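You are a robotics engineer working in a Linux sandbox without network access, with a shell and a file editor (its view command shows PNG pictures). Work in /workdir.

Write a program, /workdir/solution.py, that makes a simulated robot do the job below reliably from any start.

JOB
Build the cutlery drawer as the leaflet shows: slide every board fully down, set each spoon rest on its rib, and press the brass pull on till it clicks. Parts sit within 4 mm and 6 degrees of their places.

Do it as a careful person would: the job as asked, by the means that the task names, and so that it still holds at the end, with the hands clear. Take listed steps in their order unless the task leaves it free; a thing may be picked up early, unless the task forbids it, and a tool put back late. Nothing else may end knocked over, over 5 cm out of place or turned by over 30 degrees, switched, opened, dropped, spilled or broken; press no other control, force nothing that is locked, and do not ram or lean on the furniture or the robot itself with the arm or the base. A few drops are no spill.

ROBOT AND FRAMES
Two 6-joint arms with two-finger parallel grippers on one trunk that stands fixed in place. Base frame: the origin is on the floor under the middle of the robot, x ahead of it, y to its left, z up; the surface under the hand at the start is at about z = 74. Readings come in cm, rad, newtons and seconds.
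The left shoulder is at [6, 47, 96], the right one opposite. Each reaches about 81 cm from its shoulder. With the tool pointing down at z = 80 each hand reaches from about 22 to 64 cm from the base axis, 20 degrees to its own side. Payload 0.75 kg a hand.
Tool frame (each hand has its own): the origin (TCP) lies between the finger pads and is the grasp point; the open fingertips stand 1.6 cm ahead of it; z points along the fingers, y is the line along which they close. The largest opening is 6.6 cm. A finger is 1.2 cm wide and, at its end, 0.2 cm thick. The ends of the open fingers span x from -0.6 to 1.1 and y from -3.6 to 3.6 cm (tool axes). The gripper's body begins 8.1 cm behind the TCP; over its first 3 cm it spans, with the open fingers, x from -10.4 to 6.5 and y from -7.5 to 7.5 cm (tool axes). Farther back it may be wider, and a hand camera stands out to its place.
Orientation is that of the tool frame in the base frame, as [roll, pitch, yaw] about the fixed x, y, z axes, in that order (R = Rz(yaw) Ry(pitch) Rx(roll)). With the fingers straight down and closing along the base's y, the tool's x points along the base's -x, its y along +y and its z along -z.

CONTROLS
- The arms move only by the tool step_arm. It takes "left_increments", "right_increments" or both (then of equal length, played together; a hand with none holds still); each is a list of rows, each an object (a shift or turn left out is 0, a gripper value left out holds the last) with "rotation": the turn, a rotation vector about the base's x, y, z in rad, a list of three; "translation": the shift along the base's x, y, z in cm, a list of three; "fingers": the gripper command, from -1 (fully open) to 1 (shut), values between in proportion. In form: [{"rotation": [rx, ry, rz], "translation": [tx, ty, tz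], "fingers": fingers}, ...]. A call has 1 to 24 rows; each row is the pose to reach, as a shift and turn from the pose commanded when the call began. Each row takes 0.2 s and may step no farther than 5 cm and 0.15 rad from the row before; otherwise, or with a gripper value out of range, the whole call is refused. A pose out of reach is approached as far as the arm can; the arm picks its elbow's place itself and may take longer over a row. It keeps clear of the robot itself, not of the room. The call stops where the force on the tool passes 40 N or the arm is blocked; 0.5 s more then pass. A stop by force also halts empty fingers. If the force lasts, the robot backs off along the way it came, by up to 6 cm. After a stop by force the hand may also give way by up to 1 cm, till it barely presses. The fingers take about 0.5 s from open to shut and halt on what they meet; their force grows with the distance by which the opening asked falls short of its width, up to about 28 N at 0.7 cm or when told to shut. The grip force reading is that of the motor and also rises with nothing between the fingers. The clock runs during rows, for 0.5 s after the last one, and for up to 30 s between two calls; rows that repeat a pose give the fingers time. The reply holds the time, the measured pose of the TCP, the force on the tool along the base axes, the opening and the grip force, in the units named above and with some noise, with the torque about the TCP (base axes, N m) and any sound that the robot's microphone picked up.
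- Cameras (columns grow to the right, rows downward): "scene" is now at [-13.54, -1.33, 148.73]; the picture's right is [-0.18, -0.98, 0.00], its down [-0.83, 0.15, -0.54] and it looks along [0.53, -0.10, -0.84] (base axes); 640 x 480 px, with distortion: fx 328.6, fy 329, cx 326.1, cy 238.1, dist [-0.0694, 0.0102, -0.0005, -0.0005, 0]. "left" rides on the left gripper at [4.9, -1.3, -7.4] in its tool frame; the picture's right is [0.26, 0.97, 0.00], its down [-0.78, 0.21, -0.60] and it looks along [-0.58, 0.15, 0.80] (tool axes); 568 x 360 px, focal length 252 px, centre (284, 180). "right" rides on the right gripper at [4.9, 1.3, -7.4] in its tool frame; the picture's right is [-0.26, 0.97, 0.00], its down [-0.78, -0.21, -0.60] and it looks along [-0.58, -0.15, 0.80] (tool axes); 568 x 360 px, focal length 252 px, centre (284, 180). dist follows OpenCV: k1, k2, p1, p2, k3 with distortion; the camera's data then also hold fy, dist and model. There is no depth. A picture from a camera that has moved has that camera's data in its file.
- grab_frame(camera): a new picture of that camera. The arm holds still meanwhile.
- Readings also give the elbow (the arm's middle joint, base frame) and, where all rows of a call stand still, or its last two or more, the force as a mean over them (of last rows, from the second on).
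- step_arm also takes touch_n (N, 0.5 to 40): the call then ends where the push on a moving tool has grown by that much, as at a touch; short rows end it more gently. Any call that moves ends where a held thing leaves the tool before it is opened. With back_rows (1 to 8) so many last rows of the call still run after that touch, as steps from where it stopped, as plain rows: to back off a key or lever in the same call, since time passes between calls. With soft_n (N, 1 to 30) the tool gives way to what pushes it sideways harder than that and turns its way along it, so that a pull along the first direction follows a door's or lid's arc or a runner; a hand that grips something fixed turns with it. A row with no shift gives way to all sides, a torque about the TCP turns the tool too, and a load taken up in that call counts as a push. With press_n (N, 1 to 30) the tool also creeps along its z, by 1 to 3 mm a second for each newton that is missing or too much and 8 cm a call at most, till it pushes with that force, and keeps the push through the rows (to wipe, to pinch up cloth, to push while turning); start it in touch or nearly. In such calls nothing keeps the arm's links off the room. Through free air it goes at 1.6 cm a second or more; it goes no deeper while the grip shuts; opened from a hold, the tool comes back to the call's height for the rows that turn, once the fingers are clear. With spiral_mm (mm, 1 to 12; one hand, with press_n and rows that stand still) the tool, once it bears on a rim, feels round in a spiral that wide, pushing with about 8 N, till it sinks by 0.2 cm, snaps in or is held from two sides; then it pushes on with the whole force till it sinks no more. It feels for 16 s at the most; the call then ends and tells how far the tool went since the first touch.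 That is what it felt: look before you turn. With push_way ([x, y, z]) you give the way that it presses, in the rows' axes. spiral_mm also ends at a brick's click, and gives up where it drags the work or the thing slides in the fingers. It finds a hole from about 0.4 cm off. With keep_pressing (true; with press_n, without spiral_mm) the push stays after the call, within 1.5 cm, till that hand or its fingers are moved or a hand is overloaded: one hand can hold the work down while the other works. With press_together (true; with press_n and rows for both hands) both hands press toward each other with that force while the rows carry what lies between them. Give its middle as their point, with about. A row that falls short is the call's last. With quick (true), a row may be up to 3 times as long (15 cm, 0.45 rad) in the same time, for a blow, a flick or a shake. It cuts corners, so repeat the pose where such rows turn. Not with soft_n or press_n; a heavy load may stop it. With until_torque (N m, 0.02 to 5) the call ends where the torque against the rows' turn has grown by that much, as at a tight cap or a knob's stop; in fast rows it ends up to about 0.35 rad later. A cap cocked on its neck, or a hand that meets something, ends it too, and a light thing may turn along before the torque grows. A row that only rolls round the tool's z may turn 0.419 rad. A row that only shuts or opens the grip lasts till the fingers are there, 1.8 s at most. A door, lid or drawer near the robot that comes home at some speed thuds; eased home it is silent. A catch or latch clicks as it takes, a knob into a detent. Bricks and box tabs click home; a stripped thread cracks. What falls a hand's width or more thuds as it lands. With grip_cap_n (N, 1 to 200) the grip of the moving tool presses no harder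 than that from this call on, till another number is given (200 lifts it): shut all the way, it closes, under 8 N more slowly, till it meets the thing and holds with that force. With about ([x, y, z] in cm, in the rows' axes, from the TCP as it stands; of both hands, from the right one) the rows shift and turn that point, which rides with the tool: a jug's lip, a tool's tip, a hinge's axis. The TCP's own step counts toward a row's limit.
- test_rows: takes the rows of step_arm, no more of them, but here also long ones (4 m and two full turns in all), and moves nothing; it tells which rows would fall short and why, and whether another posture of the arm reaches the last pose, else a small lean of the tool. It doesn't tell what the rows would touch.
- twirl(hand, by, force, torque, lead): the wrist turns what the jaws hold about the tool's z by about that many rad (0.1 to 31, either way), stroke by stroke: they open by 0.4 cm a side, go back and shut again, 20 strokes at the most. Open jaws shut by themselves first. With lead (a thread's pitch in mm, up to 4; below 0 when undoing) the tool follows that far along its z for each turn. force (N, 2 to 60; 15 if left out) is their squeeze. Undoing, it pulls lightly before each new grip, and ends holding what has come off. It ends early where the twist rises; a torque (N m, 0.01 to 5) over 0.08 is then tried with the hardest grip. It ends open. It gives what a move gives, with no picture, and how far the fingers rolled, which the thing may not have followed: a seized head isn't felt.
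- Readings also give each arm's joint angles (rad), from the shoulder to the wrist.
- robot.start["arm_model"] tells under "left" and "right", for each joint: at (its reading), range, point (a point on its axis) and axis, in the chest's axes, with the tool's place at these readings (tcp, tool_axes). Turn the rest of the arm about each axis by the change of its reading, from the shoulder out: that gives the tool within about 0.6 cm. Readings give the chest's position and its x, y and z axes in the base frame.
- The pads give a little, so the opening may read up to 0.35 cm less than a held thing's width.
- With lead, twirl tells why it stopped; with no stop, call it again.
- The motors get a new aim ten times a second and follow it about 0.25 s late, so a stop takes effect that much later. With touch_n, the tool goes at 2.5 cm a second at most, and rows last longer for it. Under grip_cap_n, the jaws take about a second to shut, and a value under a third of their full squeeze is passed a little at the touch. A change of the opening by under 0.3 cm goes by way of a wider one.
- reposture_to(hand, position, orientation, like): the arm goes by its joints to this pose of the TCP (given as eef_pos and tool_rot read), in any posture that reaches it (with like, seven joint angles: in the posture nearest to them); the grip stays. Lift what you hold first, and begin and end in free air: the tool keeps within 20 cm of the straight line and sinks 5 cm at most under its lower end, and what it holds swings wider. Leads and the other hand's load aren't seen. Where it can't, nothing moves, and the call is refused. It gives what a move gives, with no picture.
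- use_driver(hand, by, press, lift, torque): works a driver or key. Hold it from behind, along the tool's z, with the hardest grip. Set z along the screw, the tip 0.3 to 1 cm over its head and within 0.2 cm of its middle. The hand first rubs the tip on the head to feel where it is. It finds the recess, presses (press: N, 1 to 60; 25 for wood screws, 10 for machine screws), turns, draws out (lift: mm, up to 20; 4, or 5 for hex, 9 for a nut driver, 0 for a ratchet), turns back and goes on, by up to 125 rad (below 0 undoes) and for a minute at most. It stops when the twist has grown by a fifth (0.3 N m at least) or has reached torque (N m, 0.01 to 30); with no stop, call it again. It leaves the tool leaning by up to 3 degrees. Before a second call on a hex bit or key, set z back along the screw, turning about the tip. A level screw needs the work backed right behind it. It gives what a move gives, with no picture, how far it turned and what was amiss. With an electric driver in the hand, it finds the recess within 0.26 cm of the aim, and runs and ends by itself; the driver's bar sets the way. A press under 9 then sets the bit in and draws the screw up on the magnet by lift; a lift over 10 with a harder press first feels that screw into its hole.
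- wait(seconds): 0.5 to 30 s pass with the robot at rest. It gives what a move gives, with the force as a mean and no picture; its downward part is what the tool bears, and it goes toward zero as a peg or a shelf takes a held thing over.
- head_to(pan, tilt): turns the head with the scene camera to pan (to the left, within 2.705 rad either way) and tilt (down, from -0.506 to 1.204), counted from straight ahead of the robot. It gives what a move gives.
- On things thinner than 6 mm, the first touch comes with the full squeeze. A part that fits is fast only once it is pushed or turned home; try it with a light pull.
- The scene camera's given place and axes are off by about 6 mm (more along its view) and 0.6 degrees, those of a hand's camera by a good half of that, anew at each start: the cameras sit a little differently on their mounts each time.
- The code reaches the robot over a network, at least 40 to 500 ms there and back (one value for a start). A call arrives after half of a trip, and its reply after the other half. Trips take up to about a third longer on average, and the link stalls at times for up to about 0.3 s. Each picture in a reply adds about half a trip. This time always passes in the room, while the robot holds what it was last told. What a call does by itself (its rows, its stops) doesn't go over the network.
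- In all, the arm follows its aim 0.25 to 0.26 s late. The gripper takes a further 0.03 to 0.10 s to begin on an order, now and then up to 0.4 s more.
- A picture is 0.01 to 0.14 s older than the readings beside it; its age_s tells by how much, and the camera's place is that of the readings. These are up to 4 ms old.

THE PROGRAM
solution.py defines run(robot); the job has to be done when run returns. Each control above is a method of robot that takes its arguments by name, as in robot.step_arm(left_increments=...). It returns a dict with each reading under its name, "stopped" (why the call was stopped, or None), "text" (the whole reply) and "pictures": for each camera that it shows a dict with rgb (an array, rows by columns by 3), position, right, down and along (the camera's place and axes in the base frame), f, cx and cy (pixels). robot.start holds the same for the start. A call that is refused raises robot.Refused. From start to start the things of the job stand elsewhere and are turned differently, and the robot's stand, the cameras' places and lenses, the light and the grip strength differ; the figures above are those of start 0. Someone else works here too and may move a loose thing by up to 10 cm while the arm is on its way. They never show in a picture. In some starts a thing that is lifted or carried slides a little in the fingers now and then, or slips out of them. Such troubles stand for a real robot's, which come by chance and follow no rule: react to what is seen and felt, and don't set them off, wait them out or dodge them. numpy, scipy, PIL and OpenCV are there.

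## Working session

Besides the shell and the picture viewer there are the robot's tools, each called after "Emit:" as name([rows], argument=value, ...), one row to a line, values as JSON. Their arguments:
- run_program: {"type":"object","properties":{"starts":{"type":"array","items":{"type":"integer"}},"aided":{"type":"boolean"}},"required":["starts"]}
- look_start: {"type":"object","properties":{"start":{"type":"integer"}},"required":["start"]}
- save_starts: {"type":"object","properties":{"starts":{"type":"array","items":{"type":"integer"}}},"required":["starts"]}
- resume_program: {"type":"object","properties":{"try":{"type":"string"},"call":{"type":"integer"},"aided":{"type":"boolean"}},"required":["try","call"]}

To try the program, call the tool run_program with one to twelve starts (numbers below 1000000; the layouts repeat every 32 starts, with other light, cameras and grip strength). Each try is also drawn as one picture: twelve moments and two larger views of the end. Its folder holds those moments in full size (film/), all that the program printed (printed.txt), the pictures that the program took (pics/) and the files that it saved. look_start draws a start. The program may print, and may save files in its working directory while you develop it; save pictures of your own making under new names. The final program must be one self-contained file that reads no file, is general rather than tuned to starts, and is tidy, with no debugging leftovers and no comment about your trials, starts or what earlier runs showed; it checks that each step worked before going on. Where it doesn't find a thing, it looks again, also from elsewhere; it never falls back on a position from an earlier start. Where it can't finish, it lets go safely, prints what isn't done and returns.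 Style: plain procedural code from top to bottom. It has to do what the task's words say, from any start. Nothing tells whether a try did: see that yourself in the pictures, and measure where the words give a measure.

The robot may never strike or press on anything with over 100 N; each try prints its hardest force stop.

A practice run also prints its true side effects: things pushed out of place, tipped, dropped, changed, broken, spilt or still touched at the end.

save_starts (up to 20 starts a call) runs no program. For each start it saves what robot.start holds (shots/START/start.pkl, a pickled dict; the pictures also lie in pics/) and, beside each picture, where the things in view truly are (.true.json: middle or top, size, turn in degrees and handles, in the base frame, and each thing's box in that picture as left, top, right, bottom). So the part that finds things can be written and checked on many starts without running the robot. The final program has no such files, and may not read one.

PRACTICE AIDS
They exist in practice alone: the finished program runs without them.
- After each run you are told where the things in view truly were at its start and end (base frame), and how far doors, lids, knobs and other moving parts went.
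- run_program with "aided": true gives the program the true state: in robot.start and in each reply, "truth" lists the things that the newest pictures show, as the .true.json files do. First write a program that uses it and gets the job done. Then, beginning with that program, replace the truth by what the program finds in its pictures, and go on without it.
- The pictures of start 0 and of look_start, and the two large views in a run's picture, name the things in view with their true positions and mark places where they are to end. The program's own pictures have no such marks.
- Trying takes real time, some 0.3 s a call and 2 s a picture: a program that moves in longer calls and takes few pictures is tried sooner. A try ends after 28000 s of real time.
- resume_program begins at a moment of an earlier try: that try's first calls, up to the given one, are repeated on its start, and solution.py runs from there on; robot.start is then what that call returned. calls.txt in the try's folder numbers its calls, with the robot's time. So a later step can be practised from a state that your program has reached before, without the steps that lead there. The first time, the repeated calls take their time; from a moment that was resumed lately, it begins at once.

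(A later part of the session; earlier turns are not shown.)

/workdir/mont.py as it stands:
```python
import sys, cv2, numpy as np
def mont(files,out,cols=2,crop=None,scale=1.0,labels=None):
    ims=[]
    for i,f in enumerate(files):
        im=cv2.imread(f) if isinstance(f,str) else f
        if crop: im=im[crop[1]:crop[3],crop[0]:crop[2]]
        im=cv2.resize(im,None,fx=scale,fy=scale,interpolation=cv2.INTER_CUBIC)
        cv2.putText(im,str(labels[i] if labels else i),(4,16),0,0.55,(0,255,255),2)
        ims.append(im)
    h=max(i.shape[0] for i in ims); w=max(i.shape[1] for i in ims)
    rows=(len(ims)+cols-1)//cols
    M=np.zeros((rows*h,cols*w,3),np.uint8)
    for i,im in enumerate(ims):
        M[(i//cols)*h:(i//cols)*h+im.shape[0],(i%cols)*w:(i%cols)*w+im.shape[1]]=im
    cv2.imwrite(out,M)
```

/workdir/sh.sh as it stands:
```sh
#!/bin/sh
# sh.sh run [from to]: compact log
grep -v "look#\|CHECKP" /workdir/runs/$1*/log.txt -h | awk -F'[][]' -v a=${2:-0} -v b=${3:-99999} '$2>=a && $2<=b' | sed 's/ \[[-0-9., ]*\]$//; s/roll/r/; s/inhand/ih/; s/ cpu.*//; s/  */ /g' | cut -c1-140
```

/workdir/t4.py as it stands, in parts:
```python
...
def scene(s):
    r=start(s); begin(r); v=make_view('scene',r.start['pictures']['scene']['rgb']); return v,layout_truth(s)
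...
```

View /workdir/v/a.png

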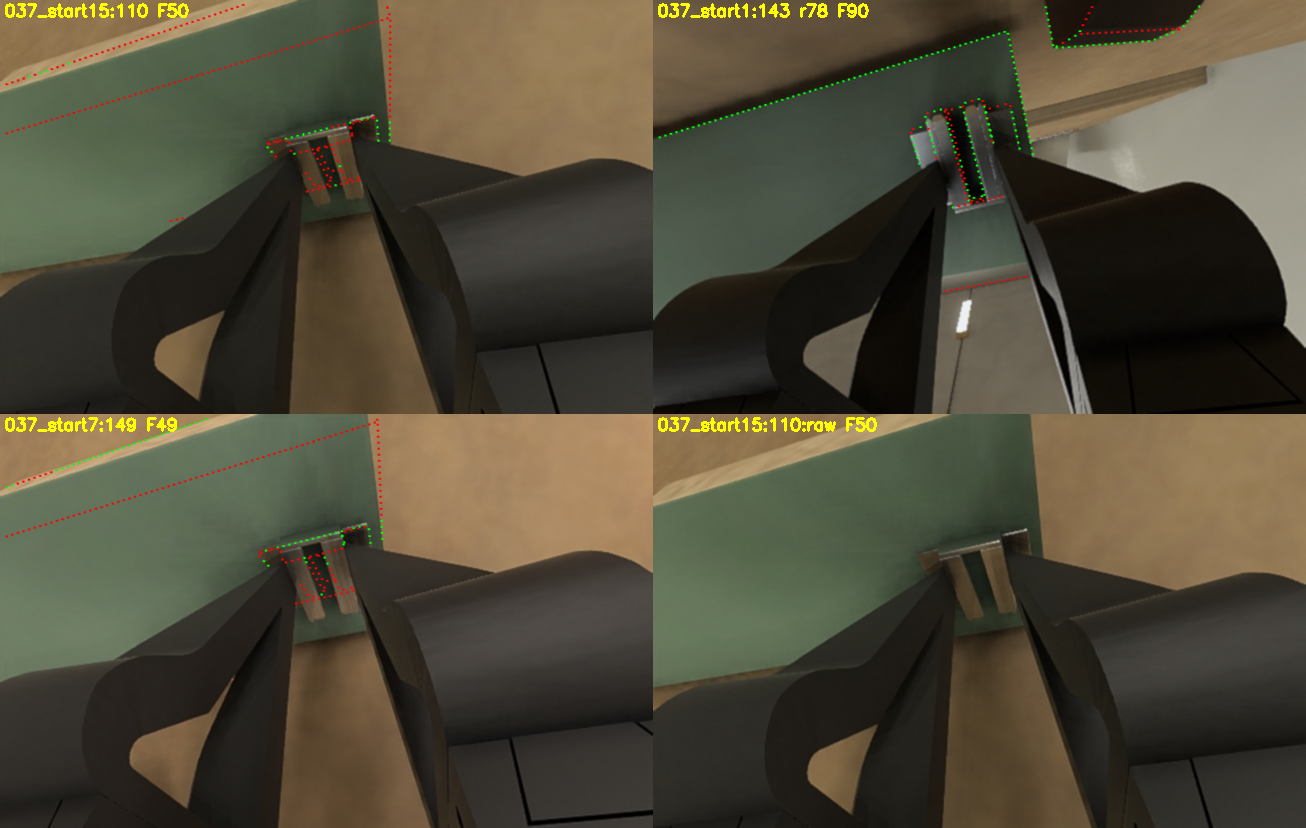

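```bash
cd /workdir && ls runs | grep 037; for s in 1 7 15; do echo == $s; grep -E "FRONT|RESULT|CHECKPOINT|NO " runs/037_start$s/log.txt | cut -c1-170; done; ls runs/*/ck_d*.pkl | tr '\n' ' '; cat tf.py | head -30
```

```text
037_start1
037_start15
037_start33
037_start34
037_start35
037_start36
037_start38
037_start43
037_start45
037_start49
037_start50
037_start7
== 1
[155] CHECKPOINT s call 49
[155] FRONT start est [ 43.  -38.1  78.7] up [0.01 0.01 1.  ] sure True True true ([42.5, -38.5, 78.8], 0)
[216] FRONT dropped face 1 est [ 41.  -61.9  75.1] up [0.01 1.   0.  ] sure True True true ([40.3, -62.1, 75.1], 90)
[216] CHECKPOINT d0 call 73
[251] FRONT set est [ 41.  -62.   75.2] up [0.   1.   0.01] sure False True true ([40.5, -62.2, 75.1], 90)
[266] FRONT stock est [ 41.2 -62.   75.1] up [0.01 1.   0.  ] sure True True true ([40.5, -62.2, 75.1], 90)
[304] FRONT set est [ 42.9 -56.9  78.2] up [0. 0. 1.] sure True True true ([42.1, -57.3, 78.2], 0)
[312] FRONT stock est [ 42.9 -56.9  78.2] up [0.   0.01 1.  ] sure True True true ([42.1, -57.3, 78.2], 0)
[312] RESULT 1 True real 555
[354] FRONT dropped face 1 est [ 43.3 -60.5  75.1] up [0. 1. 0.] sure True True true ([42.6, -60.7, 75.1], 90)
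[354] CHECKPOINT d1 call 132
[393] FRONT set est [ 43.2 -55.7  78.2] up [ 0. -0.  1.] sure False True true ([42.7, -60.1, 75.1], 90)
[409] FRONT stock est [ 43.4 -59.9  75.1] up [0.   1.   0.01] sure True True true ([42.7, -60.1, 75.1], 90)
[451] FRONT set est [ 43.4 -55.2  78.2] up [ 0. -0.  1.] sure False True true ([43.0, -60.3, 75.1], 90)
[467] FRONT stock est [ 43.7 -60.1  74.9] up [0.01 1.   0.03] sure True True true ([43.0, -60.3, 75.1], 90)
[508] FRONT set est [ 43.4 -54.8  78.2] up [0.   0.01 1.  ] sure True True true ([42.7, -55.0, 78.2], 0)
[514] FRONT stock est [ 43.4 -54.7  78.2] up [0.   0.01 1.  ] sure True True true ([42.7, -55.0, 78.2], 0)
[514] RESULT 1 True real 929
== 7
[136] CHECKPOINT s call 45
[136] FRONT start est [ 42.7 -38.4  78.8] up [0. 0. 1.] sure True True true ([42.5, -38.5, 78.8], 0)
[196] FRONT dropped face 1 est [ 55.1 -61.8  75.3] up [0.01 1.   0.  ] sure True True true ([54.9, -61.6, 75.1], 90)
[196] CHECKPOINT d0 call 70
[231] FRONT set est [ 56.1 -55.4  78.2] up [-0.  0.  1.] sure True True true ([55.9, -55.5, 78.2], 0)
[241] FRONT stock est [ 56.1 -55.5  78.2] up [-0.    0.01  1.  ] sure True True true ([55.9, -55.5, 78.2], 0)
[241] RESULT 1 True real 397
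[255] NO FIRST PICK
[326] FRONT dropped face 1 est [ 55.3 -60.8  75.1] up [0. 1. 0.] sure True True true ([55.0, -60.7, 75.1], 90)
[326] CHECKPOINT d2 call 137
[365] FRONT set est [ 53.5 -57.1  78.2] up [ 0. -0.  1.] sure False True true ([54.3, -59.2, 75.1], 90)
[387] FRONT stock est [ 54.5 -59.4  75. ] up [ 0.    1.   -0.01] sure True True true ([54.3, -59.2, 75.1], 90)
[426] FRONT set est [ 53.4 -54.1  78.2] up [-0. -0.  1.] sure True True true ([53.2, -53.8, 78.2], 0)
[436] FRONT stock est [ 53.4 -53.9  78.2] up [-0.  0.  1.] sure True True true ([53.2, -53.8, 78.2], 0)
[436] RESULT 1 True real 681
[490] FRONT dropped face 1 est [ 53.7 -57.3  75. ] up [0.01 1.   0.  ] sure True True true ([53.6, -57.2, 75.1], 90)
[490] CHECKPOINT d3 call 213
[532] FRONT set est [ 52.3 -52.9  78.2] up [ 0. -0.  1.] sure False True true ([53.8, -56.2, 75.1], 90)
[553] FRONT stock est [ 53.8 -56.4  75.1] up [-0.  1.  0.] sure True True true ([53.8, -56.2, 75.1], 90)
[594] FRONT set est [ 52.3 -52.2  78.2] up [ 0. -0.  1.] sure False True true ([53.6, -55.5, 75.1], 90)
[615] FRONT stock est [ 53.7 -55.6  75. ] up [-0.    1.    0.01] sure True True true ([53.6, -55.5, 75.1], 90)
[650] FRONT set est [ 52.4 -49.7  78.2] up [-0.  0.  1.] sure True True true ([52.2, -49.8, 78.2], 0)
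[660] FRONT stock est [ 52.4 -49.8  78.2] up [-0.  0.  1.] sure True True true ([52.2, -49.8, 78.2], 0)
[660] RESULT 1 True real 1028
== 15
[156] CHECKPOINT s call 48
[156] FRONT start est [ 53.9 -48.4  78.2] up [0. 0. 1.] sure True True true ([53.1, -49.0, 78.2], 0)
[218] FRONT dropped face 1 est [ 52.3 -55.7  75.2] up [0.   1.   0.01] sure True True true ([51.6, -56.0, 75.1], 90)
[218] CHECKPOINT d0 call 73
[258] FRONT set est [ 51.8 -52.7  78.2] up [ 0. -0.  1.] sure False True true ([52.9, -56.5, 75.1], 90)
[273] FRONT stock est [ 53.7 -56.   75.1] up [0.   1.   0.01] sure True True true ([52.9, -56.5, 75.1], 90)
[320] FRONT set est [ 51.9 -52.   78.2] up [ 0. -0.  1.] sure False True true ([52.6, -55.7, 75.1], 90)
[336] FRONT stock est [ 53.4 -55.   75.1] up [ 0.01  1.   -0.  ] sure True True true ([52.6, -55.7, 75.1], 90)
[384] FRONT set est [ 51.4 -51.   78.2] up [ 0. -0.  1.] sure False True true ([52.3, -55.1, 75.1], 90)
[401] FRONT stock est [ 53.2 -54.4  75.1] up [0.01 1.   0.  ] sure True True true ([52.3, -55.1, 75.1], 90)
[401] RESULT 1 False real 748
runs/035_start0/ck_d0.pkl runs/035_start1/ck_d0.pkl runs/035_start12/ck_d0.pkl runs/035_start15/ck_d0.pkl runs/035_start4/ck_d0.pkl runs/035_start7/ck_d0.pkl runs/036_start0/ck_d0.pkl runs/036_start0/ck_d1.pkl runs/036_start1/ck_d0.pkl runs/036_start12/ck_d0.pkl runs/036_start12/ck_d1.pkl runs/036_start15/ck_d0.pkl runs/036_start4/ck_d0.pkl runs/036_start4/ck_d1.pkl runs/036_start7/ck_d0.pkl runs/037_start1/ck_d0.pkl runs/037_start1/ck_d1.pkl runs/037_start15/ck_d0.pkl runs/037_start7/ck_d0.pkl runs/037_start7/ck_d2.pkl runs/037_start7/ck_d3.pkl from solution import *
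import solution as so
from mont import mont
def start(s): return SimpleNamespace(start=pickle.load(open(f'shots/{s}/start.pkl','rb')))
if __name__=='__main__':
  ims=[]
  for s in (0,23):
    r=start(s); begin(r)
    for h in HANDS:
        v=make_view(h,r.start['pictures'][h]['rgb']); m0=W.camera[h].T.copy(); t=time.time()
        print(s,h,fit(v,[W.hand[h]]),W.camera[h].T[:3,3]-m0[:3,3],time.time()-t); ims.append(overlay(v,[W.hand[h]],1.4))
  mont(ims,'v/a.png',2)
```

```bash
cd /workdir && sed -n '/^def fit/,/^def [a-z]/p' src/d_vision.py | head -90; sed -n '/^def gauge/,/^def [a-z]/p' src/i_seat.py
```

```text
def fit(view, wanted):
    """Corrects the estimate till the edges of the wanted frames lie on those in the picture.

    Returns for each of them the share of its edges that was found (None if too little of it is in view),
    and a mean of these."""
    root = np.linalg.cholesky((W.cov + W.cov.T) / 2 + 1e-11 * np.eye(len(W.cov)))
    moved, reach = np.zeros(len(root)), None
    for stage in ('coarse', 'medium', 'fine', 'last'):
        view.T, scene = place(W.camera[view.name]), bodies()
        S = edge_samples(view, scene, wanted, 4.0 if stage in ('fine', 'last') or len(wanted) < 2 else 7.0)
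        if len(S.uv) < 6:
            return [None] * len(wanted), 0
        J = sample_jacobian(view, scene, S) @ root
        if stage == 'last':
            break
        values, vectors = np.linalg.eigh(J.T @ J)
        basis = vectors[:, -int(np.clip((values > 0.05).sum(), 1, 18)):]
        if reach is None:
            reach = int(np.clip(3 * np.percentile(np.linalg.norm(J, axis=1), 90) + 2, 3, 60))
            tries = 1 if reach < 5 else 40 if reach < 12 else 150 if reach < 35 else 300
        else:
            reach, tries = min(reach, 8 if stage == 'medium' else 4), 1
        widths = [w for w in (17, 12, 8, 5, 3, 2, 1.3) if w <= max(reach / 2.5, 2)]
        step = align((J @ basis).astype(np.float32), basis.T @ moved, edge_profiles(view, S, reach), widths, tries)
        step = basis @ (step + basis.T @ moved) - moved
        correct(root @ step)
        moved += step
    profiles = edge_profiles(view, S, 3)
    score, aim = (table[:, 6] for table in attraction(*profiles, 1.3))
    weights = sample_weights(view, S, score * score.clip(0, 0.4) / 0.4)
    narrowed = np.linalg.inv(J.T @ (J * weights[:, None]) + np.eye(len(root)))
    step = narrowed @ (J.T @ (weights * aim) - moved)
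    correct(root @ step)
    W.cov, view.T = root @ narrowed @ root.T, place(W.camera[view.name])
    score = attraction(*profiles, 1.3 if view.name == 'scene' else 2.2)[0][:, 6]
    expected = np.where(np.abs(S.sign) > 0.25, 1.0, np.where(S.sign == 0, 0.4, 0.3))
    owned = np.array([np.isin(S.body, [n for n, body in enumerate(scene) if body[0] is frame]) for frame in wanted])
    found, due, view.found = owned @ score, owned @ expected + 1e-6, score.sum()
    return [a / b if b > 4 else None for a, b in zip(found, due)], np.average(found / due, weights=np.sqrt(due))


def gauge(way, touched=0.0, own=False):
    """Looks at the held part. If it has touched, it may have turned in the fingers and pushed the others."""
    allow_motion(way.part, touched)
    for thing in in_shell():
        allow_motion(thing, touched * (0.1 if thing is W.shell else 0.3))
    for camera in (way.hand, OTHER[way.hand])[1 - own:]:
        look(camera, [way.part] + in_shell())


def joint_moves(way, moves):
```

```bash
cd /workdir && for s in 33 34 35 36 38 43 45 49 50; do echo == $s; grep -E "GOT|PART|GAVE|CRASH" runs/037_start$s/log.txt | awk '{k=$2 $3; if ($2=="PART" && last=="PART") {held=$0} else {if (held) print held; held=""; print}; last=$2} END {if (held) print held}' | sed 's/  */ /g' | cut -c1-135; done
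```

```text
== 33
[174] GOT end board 0 [0.8 -0.1 0.6 -0.5 0.1 -0.1] real 306
[402] PART stock end board est [42.4 28.1 76.4] up [0.08 0.07 0.99] False False true ([40.8, 29.2, 78.8], 32)
[402] GAVE UP end board
[532] GOT pull 0 [-1.0 0.0 -0.4 -0.1 0.1 0.1] real 764
[559] PART stock pull est [ 53. -19.7 74.5] up [0.01 0.34 0.94] True True true ([52.4, -20.4, 74.7], 21)
[631] PART stock pull est [ 52.8 -19.9 74.9] up [-0.01 -0. 1. ] True True true ([52.4, -20.3, 74.8], 0)
[651] GOT pull 1 [0.4 0.1 -1.2 -0.1 -0.1 0.1] real 949
[678] PART stock pull est [ 61.4 -21.2 74.7] up [0.02 0.36 0.93] True True true ([60.7, -21.8, 74.7], 21)
[781] PART stock pull est [ 61. -21.4 74.9] up [-0.01 -0.03 1. ] True True true ([60.5, -21.8, 74.8], 0)
[803] GOT pull 2 [1.1 0.2 0.8 0.4 0.7 -0.2] real 1111
[830] PART stock pull est [ 58.9 -14.5 74.8] up [-0.01 0.01 1. ] True True true ([58.3, -14.9, 74.8], 0)
[862] GOT spoon rest 0 [0.3 0.1 0.0 -0.2 -0.2 -0.3] real 1162
[918] PART stock spoon rest est [ 58.2 -40.5 75.3] up [ 0. -0.02 1. ] True True true ([57.4, -41.0, 75.3], 0)
[985] PART stock spoon rest est [ 52.4 -50. 75.3] up [0.01 0. 1. ] True True true ([51.6, -50.3, 75.3], 0)
[1000] GOT spoon rest 1 [0.7 0.2 0.2 -0.1 -0.4 -0.2] real 1372
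[1052] PART stock spoon rest est [ 60.3 -41. 75.3] up [ 0. -0. 1.] True True true ([59.6, -41.4, 75.3], 0)
[1086] GOT spoon rest 2 [0.3 0.1 -0.2 -0.0 -0.3 -0.1] real 1491
[1113] PART stock spoon rest est [ 64.1 -41.8 75.3] up [ 0. -0.01 1. ] True True true ([63.4, -42.1, 75.3], 0)
== 34
[186] GOT long divider 0 [-0.4 -0.1 0.1 0.2 0.1 -0.0] real 340
[305] PART stock long divider est [41.6 16.8 87.5] up [-0.01 0.03 1. ] False False true ([39.5, 24.2, 79.7], 90)
[305] GAVE UP long divider
[387] GOT spoon rest 0 [2.7 0.2 -3.2 -0.0 -3.6 -0.1] real 600
[418] PART stock spoon rest est [ 40.7 -43.9 75. ] up [0.01 1. 0.02] True True true ([40.1, -44.5, 75.2], 90)
[490] PART stock spoon rest est [ 41. -57. 75.3] up [-0. 0. 1.] True True true ([40.4, -57.2, 75.3], 0)
[505] GOT spoon rest 1 [1.5 0.1 -0.7 -0.1 0.2 0.4] real 790
[533] PART stock spoon rest est [ 46.4 -44. 75.1] up [-0.01 1. -0. ] True True true ([45.8, -44.4, 75.2], 90)
[980] PART stock spoon rest est [ 46.3 -44. 75.2] up [-0. 1. 0.01] True True true ([45.8, -44.4, 75.2], 90)
== 35
[168] GOT cross divider 0 [-0.7 -1.4 -1.8 -0.5 0.6 0.2] real 314
[190] PART stock cross divider est [ 41.7 -30. 77. ] up [-0. 0.04 1. ] True True true ([42.3, -30.0, 77.0], 0)
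[211] GOT cross divider 1 [0.8 0.0 1.2 0.0 0.3 0.0] real 360
[236] PART stock cross divider est [ 40.6 -28. 77.7] up [0.11 0.03 0.99] True True true ([41.1, -27.9, 77.6], 7)
[252] GOT cross divider 2 [-0.2 -0.1 -0.2 -0.8 0.8 0.0] real 406
[305] PART stock cross divider est [65.9 7.8 75.1] up [-0.03 1. 0.02] True True true ([37.3, -14.1, 80.7], 19)
[335] GOT pull 0 [1.2 0.4 -1.6 0.5 -0.5 0.1] real 511
[376] PART stock pull est [ 49.2 -22.4 74.6] up [ 0.03 -0.03 1. ] True True true ([49.3, -22.4, 74.8], 0)
[416] PART stock pull est [ 49. -22.8 74.6] up [ 0.02 -0.04 1. ] True True true ([49.3, -22.4, 74.8], 0)
[429] GOT pull 1 [-0.8 0.1 1.3 0.1 -0.6 0.1] real 662
[479] PART stock pull est [ 46.5 -26. 75. ] up [-0.05 0.06 -1. ] True True true ([46.8, -26.0, 75.0], 176)
[921] PART stock pull est [ 46.6 -25.9 75. ] up [-0.05 0.06 -1. ] True True true ([46.8, -26.0, 75.0], 176)
[921] GAVE UP pull
== 36
[193] GOT end board 0 [0.5 -0.2 -1.2 -0.4 0.2 -0.0] real 348
[411] PART stock end board est [44.5 27.5 74.5] up [-0.03 1. -0.01] False False true ([42.3, 27.1, 79.8], 90)
[411] GAVE UP end board
[501] GOT spoon rest 0 [3.0 0.3 1.6 0.6 -0.2 -0.1] real 828
[526] PART stock spoon rest est [ 38.1 -57.2 73.2] up [0.03 0.08 1. ] True True true ([37.8, -56.8, 75.3], 0)
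[696] PART stock spoon rest est [ 37.7 -56.6 75.1] up [0. 0.02 1. ] True True true ([37.8, -56.8, 75.3], 0)
[715] GOT spoon rest 1 [1.0 0.3 -0.9 -0.0 -0.1 0.1] real 1143
[751] PART stock spoon rest est [ 44.9 -52.3 75.3] up [0. 0.01 1. ] True True true ([45.4, -52.7, 75.3], 0)
[774] GOT spoon rest 2 [1.2 0.4 0.4 0.3 -0.8 -1.5] real 1236
[798] PART stock spoon rest est [ 45.3 -51.5 75.3] up [-0. 0. 1.] True True true ([45.7, -51.7, 75.3], 0)
[861] GOT pull 0 [-0.1 0.2 -1.3 0.3 -0.9 -0.6] real 1334
[895] PART stock pull est [ 28.6 -19.6 74.7] up [-0.04 0.34 0.94] True True true ([29.0, -19.7, 74.7], 21)
[1020] PART stock pull est [ 28.7 -19.4 74.7] up [ 0.01 -0.02 1. ] True True true ([29.1, -19.5, 74.8], 0)
== 38
[227] GOT cross divider 0 [-0.9 0.4 -1.8 0.0 1.7 0.2] real 395
[247] PART stock cross divider est [ 42.1 -30.6 77. ] up [ 0. -0.02 1. ] True True true ([42.6, -29.9, 77.0], 0)
[267] GOT cross divider 1 [-1.6 -0.0 -0.8 -0.0 -0.3 0.0] real 436
[294] PART stock cross divider est [ 42.2 -28.1 77.7] up [ 0.11 -0.01 0.99] True True true ([42.7, -27.6, 77.7], 7)
[312] GOT cross divider 2 [1.9 0.5 -1.4 1.0 1.5 0.1] real 487
[333] PART stock cross divider est [ 42.6 -24.3 75.6] up [-0.11 0.99 0.11] True True true ([43.1, -23.7, 75.6], 87)
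[401] GOT spoon rest 0 [1.1 0.2 1.1 -0.1 -0.3 -0.2] real 583
[424] PART stock spoon rest est [ 30.5 -18.2 75. ] up [-0.01 -0.01 1. ] True True true ([30.6, -17.6, 75.3], 0)
[447] GOT spoon rest 1 [-0.6 0.4 -1.1 0.4 -0.1 -0.1] real 649
[472] PART stock spoon rest est [ 31.3 -16.6 75.1] up [-0. 1. -0.01] True True true ([31.7, -16.3, 75.2], 90)
[895] PART stock spoon rest est [ 31.4 -16.7 75.1] up [-0. 1. 0.] True True true ([31.7, -16.3, 75.2], 90)
[895] GAVE UP spoon rest
[895] GAVE UP pull
== 43
[2168] GAVE UP long divider
== 45
[148] GOT end board 0 [0.2 -0.2 -0.5 -0.6 0.0 -0.2] real 286
[168] PART stock end board est [40.3 36.3 77.8] up [0. 0.03 1. ] True True true ([39.7, 36.5, 77.6], 0)
[183] GOT end board 1 [1.3 -0.1 0.2 -0.2 0.1 -0.1] real 330
[216] PART stock end board est [43.8 29.6 79. ] up [ 0. -0.01 1. ] True True true ([43.3, 29.9, 79.0], 0)
[674] PART stock end board est [43.9 29.5 79.1] up [0. 0.01 1. ] True True true ([43.3, 29.9, 79.0], 0)
[674] GAVE UP end board
[692] GOT pull 0 [0.4 0.2 -0.4 0.1 0.2 -0.6] real 1190
[714] PART stock pull est [ 39.3 -54.7 74.7] up [0.01 0.35 0.94] True True true ([39.3, -54.3, 74.7], 21)
[770] PART stock pull est [ 39.6 -54.5 74.7] up [ 0.05 -0.02 1. ] True True true ([39.4, -54.3, 74.8], 0)
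[784] GOT pull 1 [-0.7 0.0 0.3 -1.0 1.6 0.2] real 1317
[808] PART stock pull est [ 39.8 -53.5 74.7] up [-0.01 -0.01 1. ] True True true ([39.8, -53.4, 74.8], 0)
[832] GOT pull 2 [-0.2 0.1 1.0 0.4 -0.2 -0.0] real 1358
[893] PART stock pull est [ 37.3 -46.6 74.9] up [ 0. 0.02 -1. ] True True true ([37.2, -46.3, 74.8], 180)
== 49
[202] GOT long divider 0 [-0.1 -0.2 1.4 -0.6 0.0 -0.2] real 301
[228] PART stock long divider est [43.5 16.4 75.1] up [ 0.01 0.97 -0.22] True True true ([43.5, 17.0, 75.4], 120)
[723] PART stock long divider est [44.1 14.7 74.4] up [ 0. 1. -0.05] True True true ([44.0, 15.3, 74.3], 90)
[723] GAVE UP long divider
[793] GOT pull 0 [-1.1 0.4 0.7 0.1 -0.3 0.5] real 1216
[825] PART stock pull est [ 52.6 -47.6 74.6] up [0. 0.34 0.94] True True true ([53.3, -46.9, 74.7], 21)
[939] PART stock pull est [ 51.2 -56.6 74.8] up [-0. -0. 1.] True True true ([52.1, -55.8, 74.7], 21)
[956] GOT pull 1 [1.0 -0.8 -3.9 0.1 -0.1 0.2] real 1413
[1003] PART stock pull est [ 51.9 -55.1 74.7] up [-0. 0.38 0.92] True True true ([52.8, -54.3, 74.7], 21)
== 50
[170] GOT cross divider 0 [-0.4 0.2 -2.2 0.5 0.7 0.1] real 308
[194] PART stock cross divider est [ 42.7 -23.2 76.3] up [0. 0.03 1. ] True True true ([42.7, -23.1, 76.4], 0)
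[211] GOT cross divider 1 [-1.3 0.4 -0.5 0.0 -1.4 -0.1] real 354
[238] PART stock cross divider est [ 44. -24.4 74.2] up [-0.01 1. -0. ] True True true ([43.9, -24.4, 74.3], 90)
[339] PART stock cross divider est [ 44. -24.5 74.2] up [-0. 1. 0.01] True True true ([43.9, -24.4, 74.3], 90)
[391] GOT cross divider 2 handed [1.6 -0.2 -3.3 -0.1 0.9 -0.1] real 585
[531] PART stock cross divider est [35. 5.5 88.6] up [0.19 0.54 0.82] False False true ([36.2, 6.0, 75.7], 91)
[622] GOT spoon rest 0 [1.0 -0.2 0.4 -0.5 -0.4 -0.1] real 928
[680] PART stock spoon rest est [ 35.8 -45.3 75.3] up [-0.03 0.01 -1. ] True True true ([35.8, -45.2, 75.3], 180)
[1054] PART stock spoon rest est [ 35.8 -45.2 75.2] up [-0.04 0.01 -1. ] True True true ([35.8, -45.2, 75.3], 180)
```

```bash
cd /workdir && cat ev.sh; ls runs | cut -c1-3 | uniq -c | tr '\n' ' '; echo; for d in runs/0[23][0-9]_start*; do [ -f $d/log.txt ] || continue; n=$(grep -c "WAY" $d/log.txt); [ $n -ge 1 ] || continue; e=$(grep -E "(pick|bring|hand_over) +-> False" $d/log.txt | wc -l); [ $e -gt 0 ] && echo "$d ways $n fails $e $(grep -E ' END ' $d/log.txt | cut -c1-60)"; done
```

```text
#!/bin/sh
./sh.sh $1 $2 $3 | grep "WAY\|SHELL\|False\|STOP\|find_again\|make_room\|withdraw\|regrip\|set_down\|CRASH\|poke\|bring -> F" | grep -v "find " | sed 's/\[ *[-0-9. ]*\] \([0-9.]*\) real.*/\1/; s/withdraw<\([a-z_]*\).*/wd/; s/ -> /:/' | cut -c1-60 | tr '\n' ';'; echo
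      1 002       1 004       1 005       1 006       3 007       2 008       1 009       1 010       1 011       1 012       2 013       1 014       1 015       2 016       1 017       1 018       3 019       1 020       3 021       3 022       2 023       3 024       2 025       3 026       1 027       6 028       6 029       6 030       3 031      12 032      12 033      12 034       6 035       6 036      12 037      12 038      12 039 
runs/026_start0 ways 1 fails 1 
runs/026_start8 ways 5 fails 1 
runs/029_start36 ways 2 fails 1 
runs/031_start100 ways 12 fails 1 [2918] END [('spoon rest', [0, 1]), ('front', [0]), ('pull',
runs/031_start97 ways 15 fails 7 [2795] END [('front', [0]), ('pull', [0])]
runs/032_start104 ways 14 fails 2 [2489] END [('front', [0]), ('pull', [0])]
runs/032_start106 ways 14 fails 1 [2645] END []
runs/032_start111 ways 14 fails 1 [1802] END []
runs/032_start115 ways 14 fails 1 [1904] END []
runs/032_start36 ways 14 fails 1 [1965] END []
runs/032_start8 ways 18 fails 3 [3123] END [('front', [0]), ('pull', [0])]
runs/032_start98 ways 14 fails 4 [1922] END []
runs/033_start136 ways 8 fails 16 [1276] END [('end board', [0]), ('long divider', [0, 1, 2]),
runs/033_start145 ways 11 fails 2 [1872] END [('spoon rest', [3]), ('front', [0]), ('pull', [0
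runs/033_start146 ways 7 fails 1 [1146] END [('cross divider', [1]), ('spoon rest', [0, 1, 2,
runs/033_start154 ways 2 fails 2 [1458] END [('end board', [0]), ('long divider', [0, 1, 2]),
runs/033_start155 ways 14 fails 1 [2150] END []
runs/034_start173 ways 18 fails 8 [1910] END [('spoon rest', [3]), ('front', [0]), ('pull', [0
runs/034_start174 ways 14 fails 1 [1858] END []
runs/034_start182 ways 14 fails 1 [2089] END []
runs/034_start186 ways 13 fails 4 [2204] END [('front', [0]), ('pull', [0])]
runs/034_start188 ways 14 fails 1 [1625] END []
runs/037_start34 ways 3 fails 1 
runs/037_start36 ways 5 fails 1 
runs/037_start43 ways 4 fails 4 
runs/037_start49 ways 4 fails 2 
runs/037_start50 ways 4 fails 2 
runs/038_start203 ways 14 fails 1 [1875] END []
runs/038_start208 ways 16 fails 2 [2729] END []
runs/038_start211 ways 14 fails 1 [1893] END []
runs/038_start215 ways 16 fails 4 [1831] END []
runs/038_start217 ways 14 fails 1 [2225] END []
runs/038_start218 ways 14 fails 2 [2209] END []
```

```bash
cd /workdir && for d in 032_start104 032_start106 032_start111 032_start115 032_start36 032_start8 032_start98 033_start136 033_start145 033_start146 033_start154 033_start155 034_start174 034_start182 034_start186 034_start188 038_start203 038_start208 038_start211 038_start215 038_start217 038_start218; do echo "$d: $(grep -E "WAY|(pick|bring|hand_over) +-> False|find_again|hunt " runs/$d/log.txt | awk '/WAY/{w=$3 " " $4} /-> False/&&/pick|bring|hand_over/{printf "%s[%s] ", $2, w} /find_again|hunt/{printf "%s(%s)%s ", $2,$3,$(NF-2)}' | cut -c1-210)"; done
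```

```text
032_start104: hunt(spoon)True find_again(shell)True find_again(shell)True find_again(shell)True find_again(shell)True pick[spoon rest] find_again(spoon)True bring[front right] hunt(front)False find_again(front)False 
032_start106: hunt(pull)True pick[spoon rest] find_again(spoon)True 
032_start111: pick[front right] find_again(front)True 
032_start115: pick[spoon rest] find_again(spoon)True 
032_start36: pick[spoon rest] find_again(spoon)True 
032_start8: hunt(spoon)True pick[spoon rest] find_again(spoon)True bring[front right] find_again(shell)True pick[front right] hunt(front)False find_again(front)False 
032_start98: pick[spoon rest] find_again(spoon)True bring[front right] find_again(shell)True bring[front right] find_again(shell)True bring[pull right] find_again(shell)True 
033_start136: hunt(spoon)True pick[end board] find_again(end)True find_again(end)True bring[end board] bring[end board] bring[end board] bring[end board] bring[end board] bring[end board] bring[end board] bring[end board] br
033_start145: hunt(spoon)True hunt(front)True hunt(pull)True pick[spoon rest] find_again(spoon)True pick[spoon rest] find_again(pull)True 
033_start146: pick[cross divider] hunt(cross)False find_again(cross)False 
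033_start154: hunt(spoon)False hunt(spoon)False find_again(spoon)False hunt(spoon)False find_again(spoon)False hunt(spoon)False find_again(spoon)False bring[end board] bring[end board] find_again(spoon)True hunt(end)True fin
033_start155: pick[spoon rest] find_again(spoon)True 
034_start174: pick[spoon rest] find_again(spoon)True 
034_start182: pick[spoon rest] find_again(spoon)True 
034_start186: bring[long divider] find_again(long)True bring[front right] find_again(front)True pick[front right] find_again(pull)True pick[front right] find_again(pull)True 
034_start188: bring[long divider] find_again(long)True 
038_start203: hunt(spoon)True find_again(spoon)True pick[pull right] find_again(pull)True 
038_start208: find_again(front)True find_again(front)True hunt(pull)True find_again(pull)True bring[pull right] find_again(shell)False find_again(shell)True bring[pull right] find_again(shell)False find_again(shell)True 
038_start211: pick[spoon rest] find_again(spoon)True 
038_start215: find_again(spoon)True pick[end board] find_again(end)True bring[spoon rest] bring[spoon rest] bring[front right] find_again(shell)True 
038_start217: bring[pull right] find_again(shell)False find_again(shell)True 
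038_start218: pick[spoon rest] find_again(spoon)True bring[pull right] find_again(shell)True 
```

```bash
cd /workdir && rm -f v/a.png && python - <<'E'
import cv2,glob
from mont import mont
ims=[];lab=[]
for d in ('032_start104','032_start8','034_start186','039_start1026','033_start146','033_start154'):
    f=sorted(glob.glob(f'runs/{d}/pics/*scene.png'))[-1]; im=cv2.imread(f); ims.append(cv2.resize(im[40:400,40:640],None,fx=1.1,fy=1.1)); lab.append(d)
mont(ims,'v/a.png',2,labels=lab)
E
```

```text
(no output)
```

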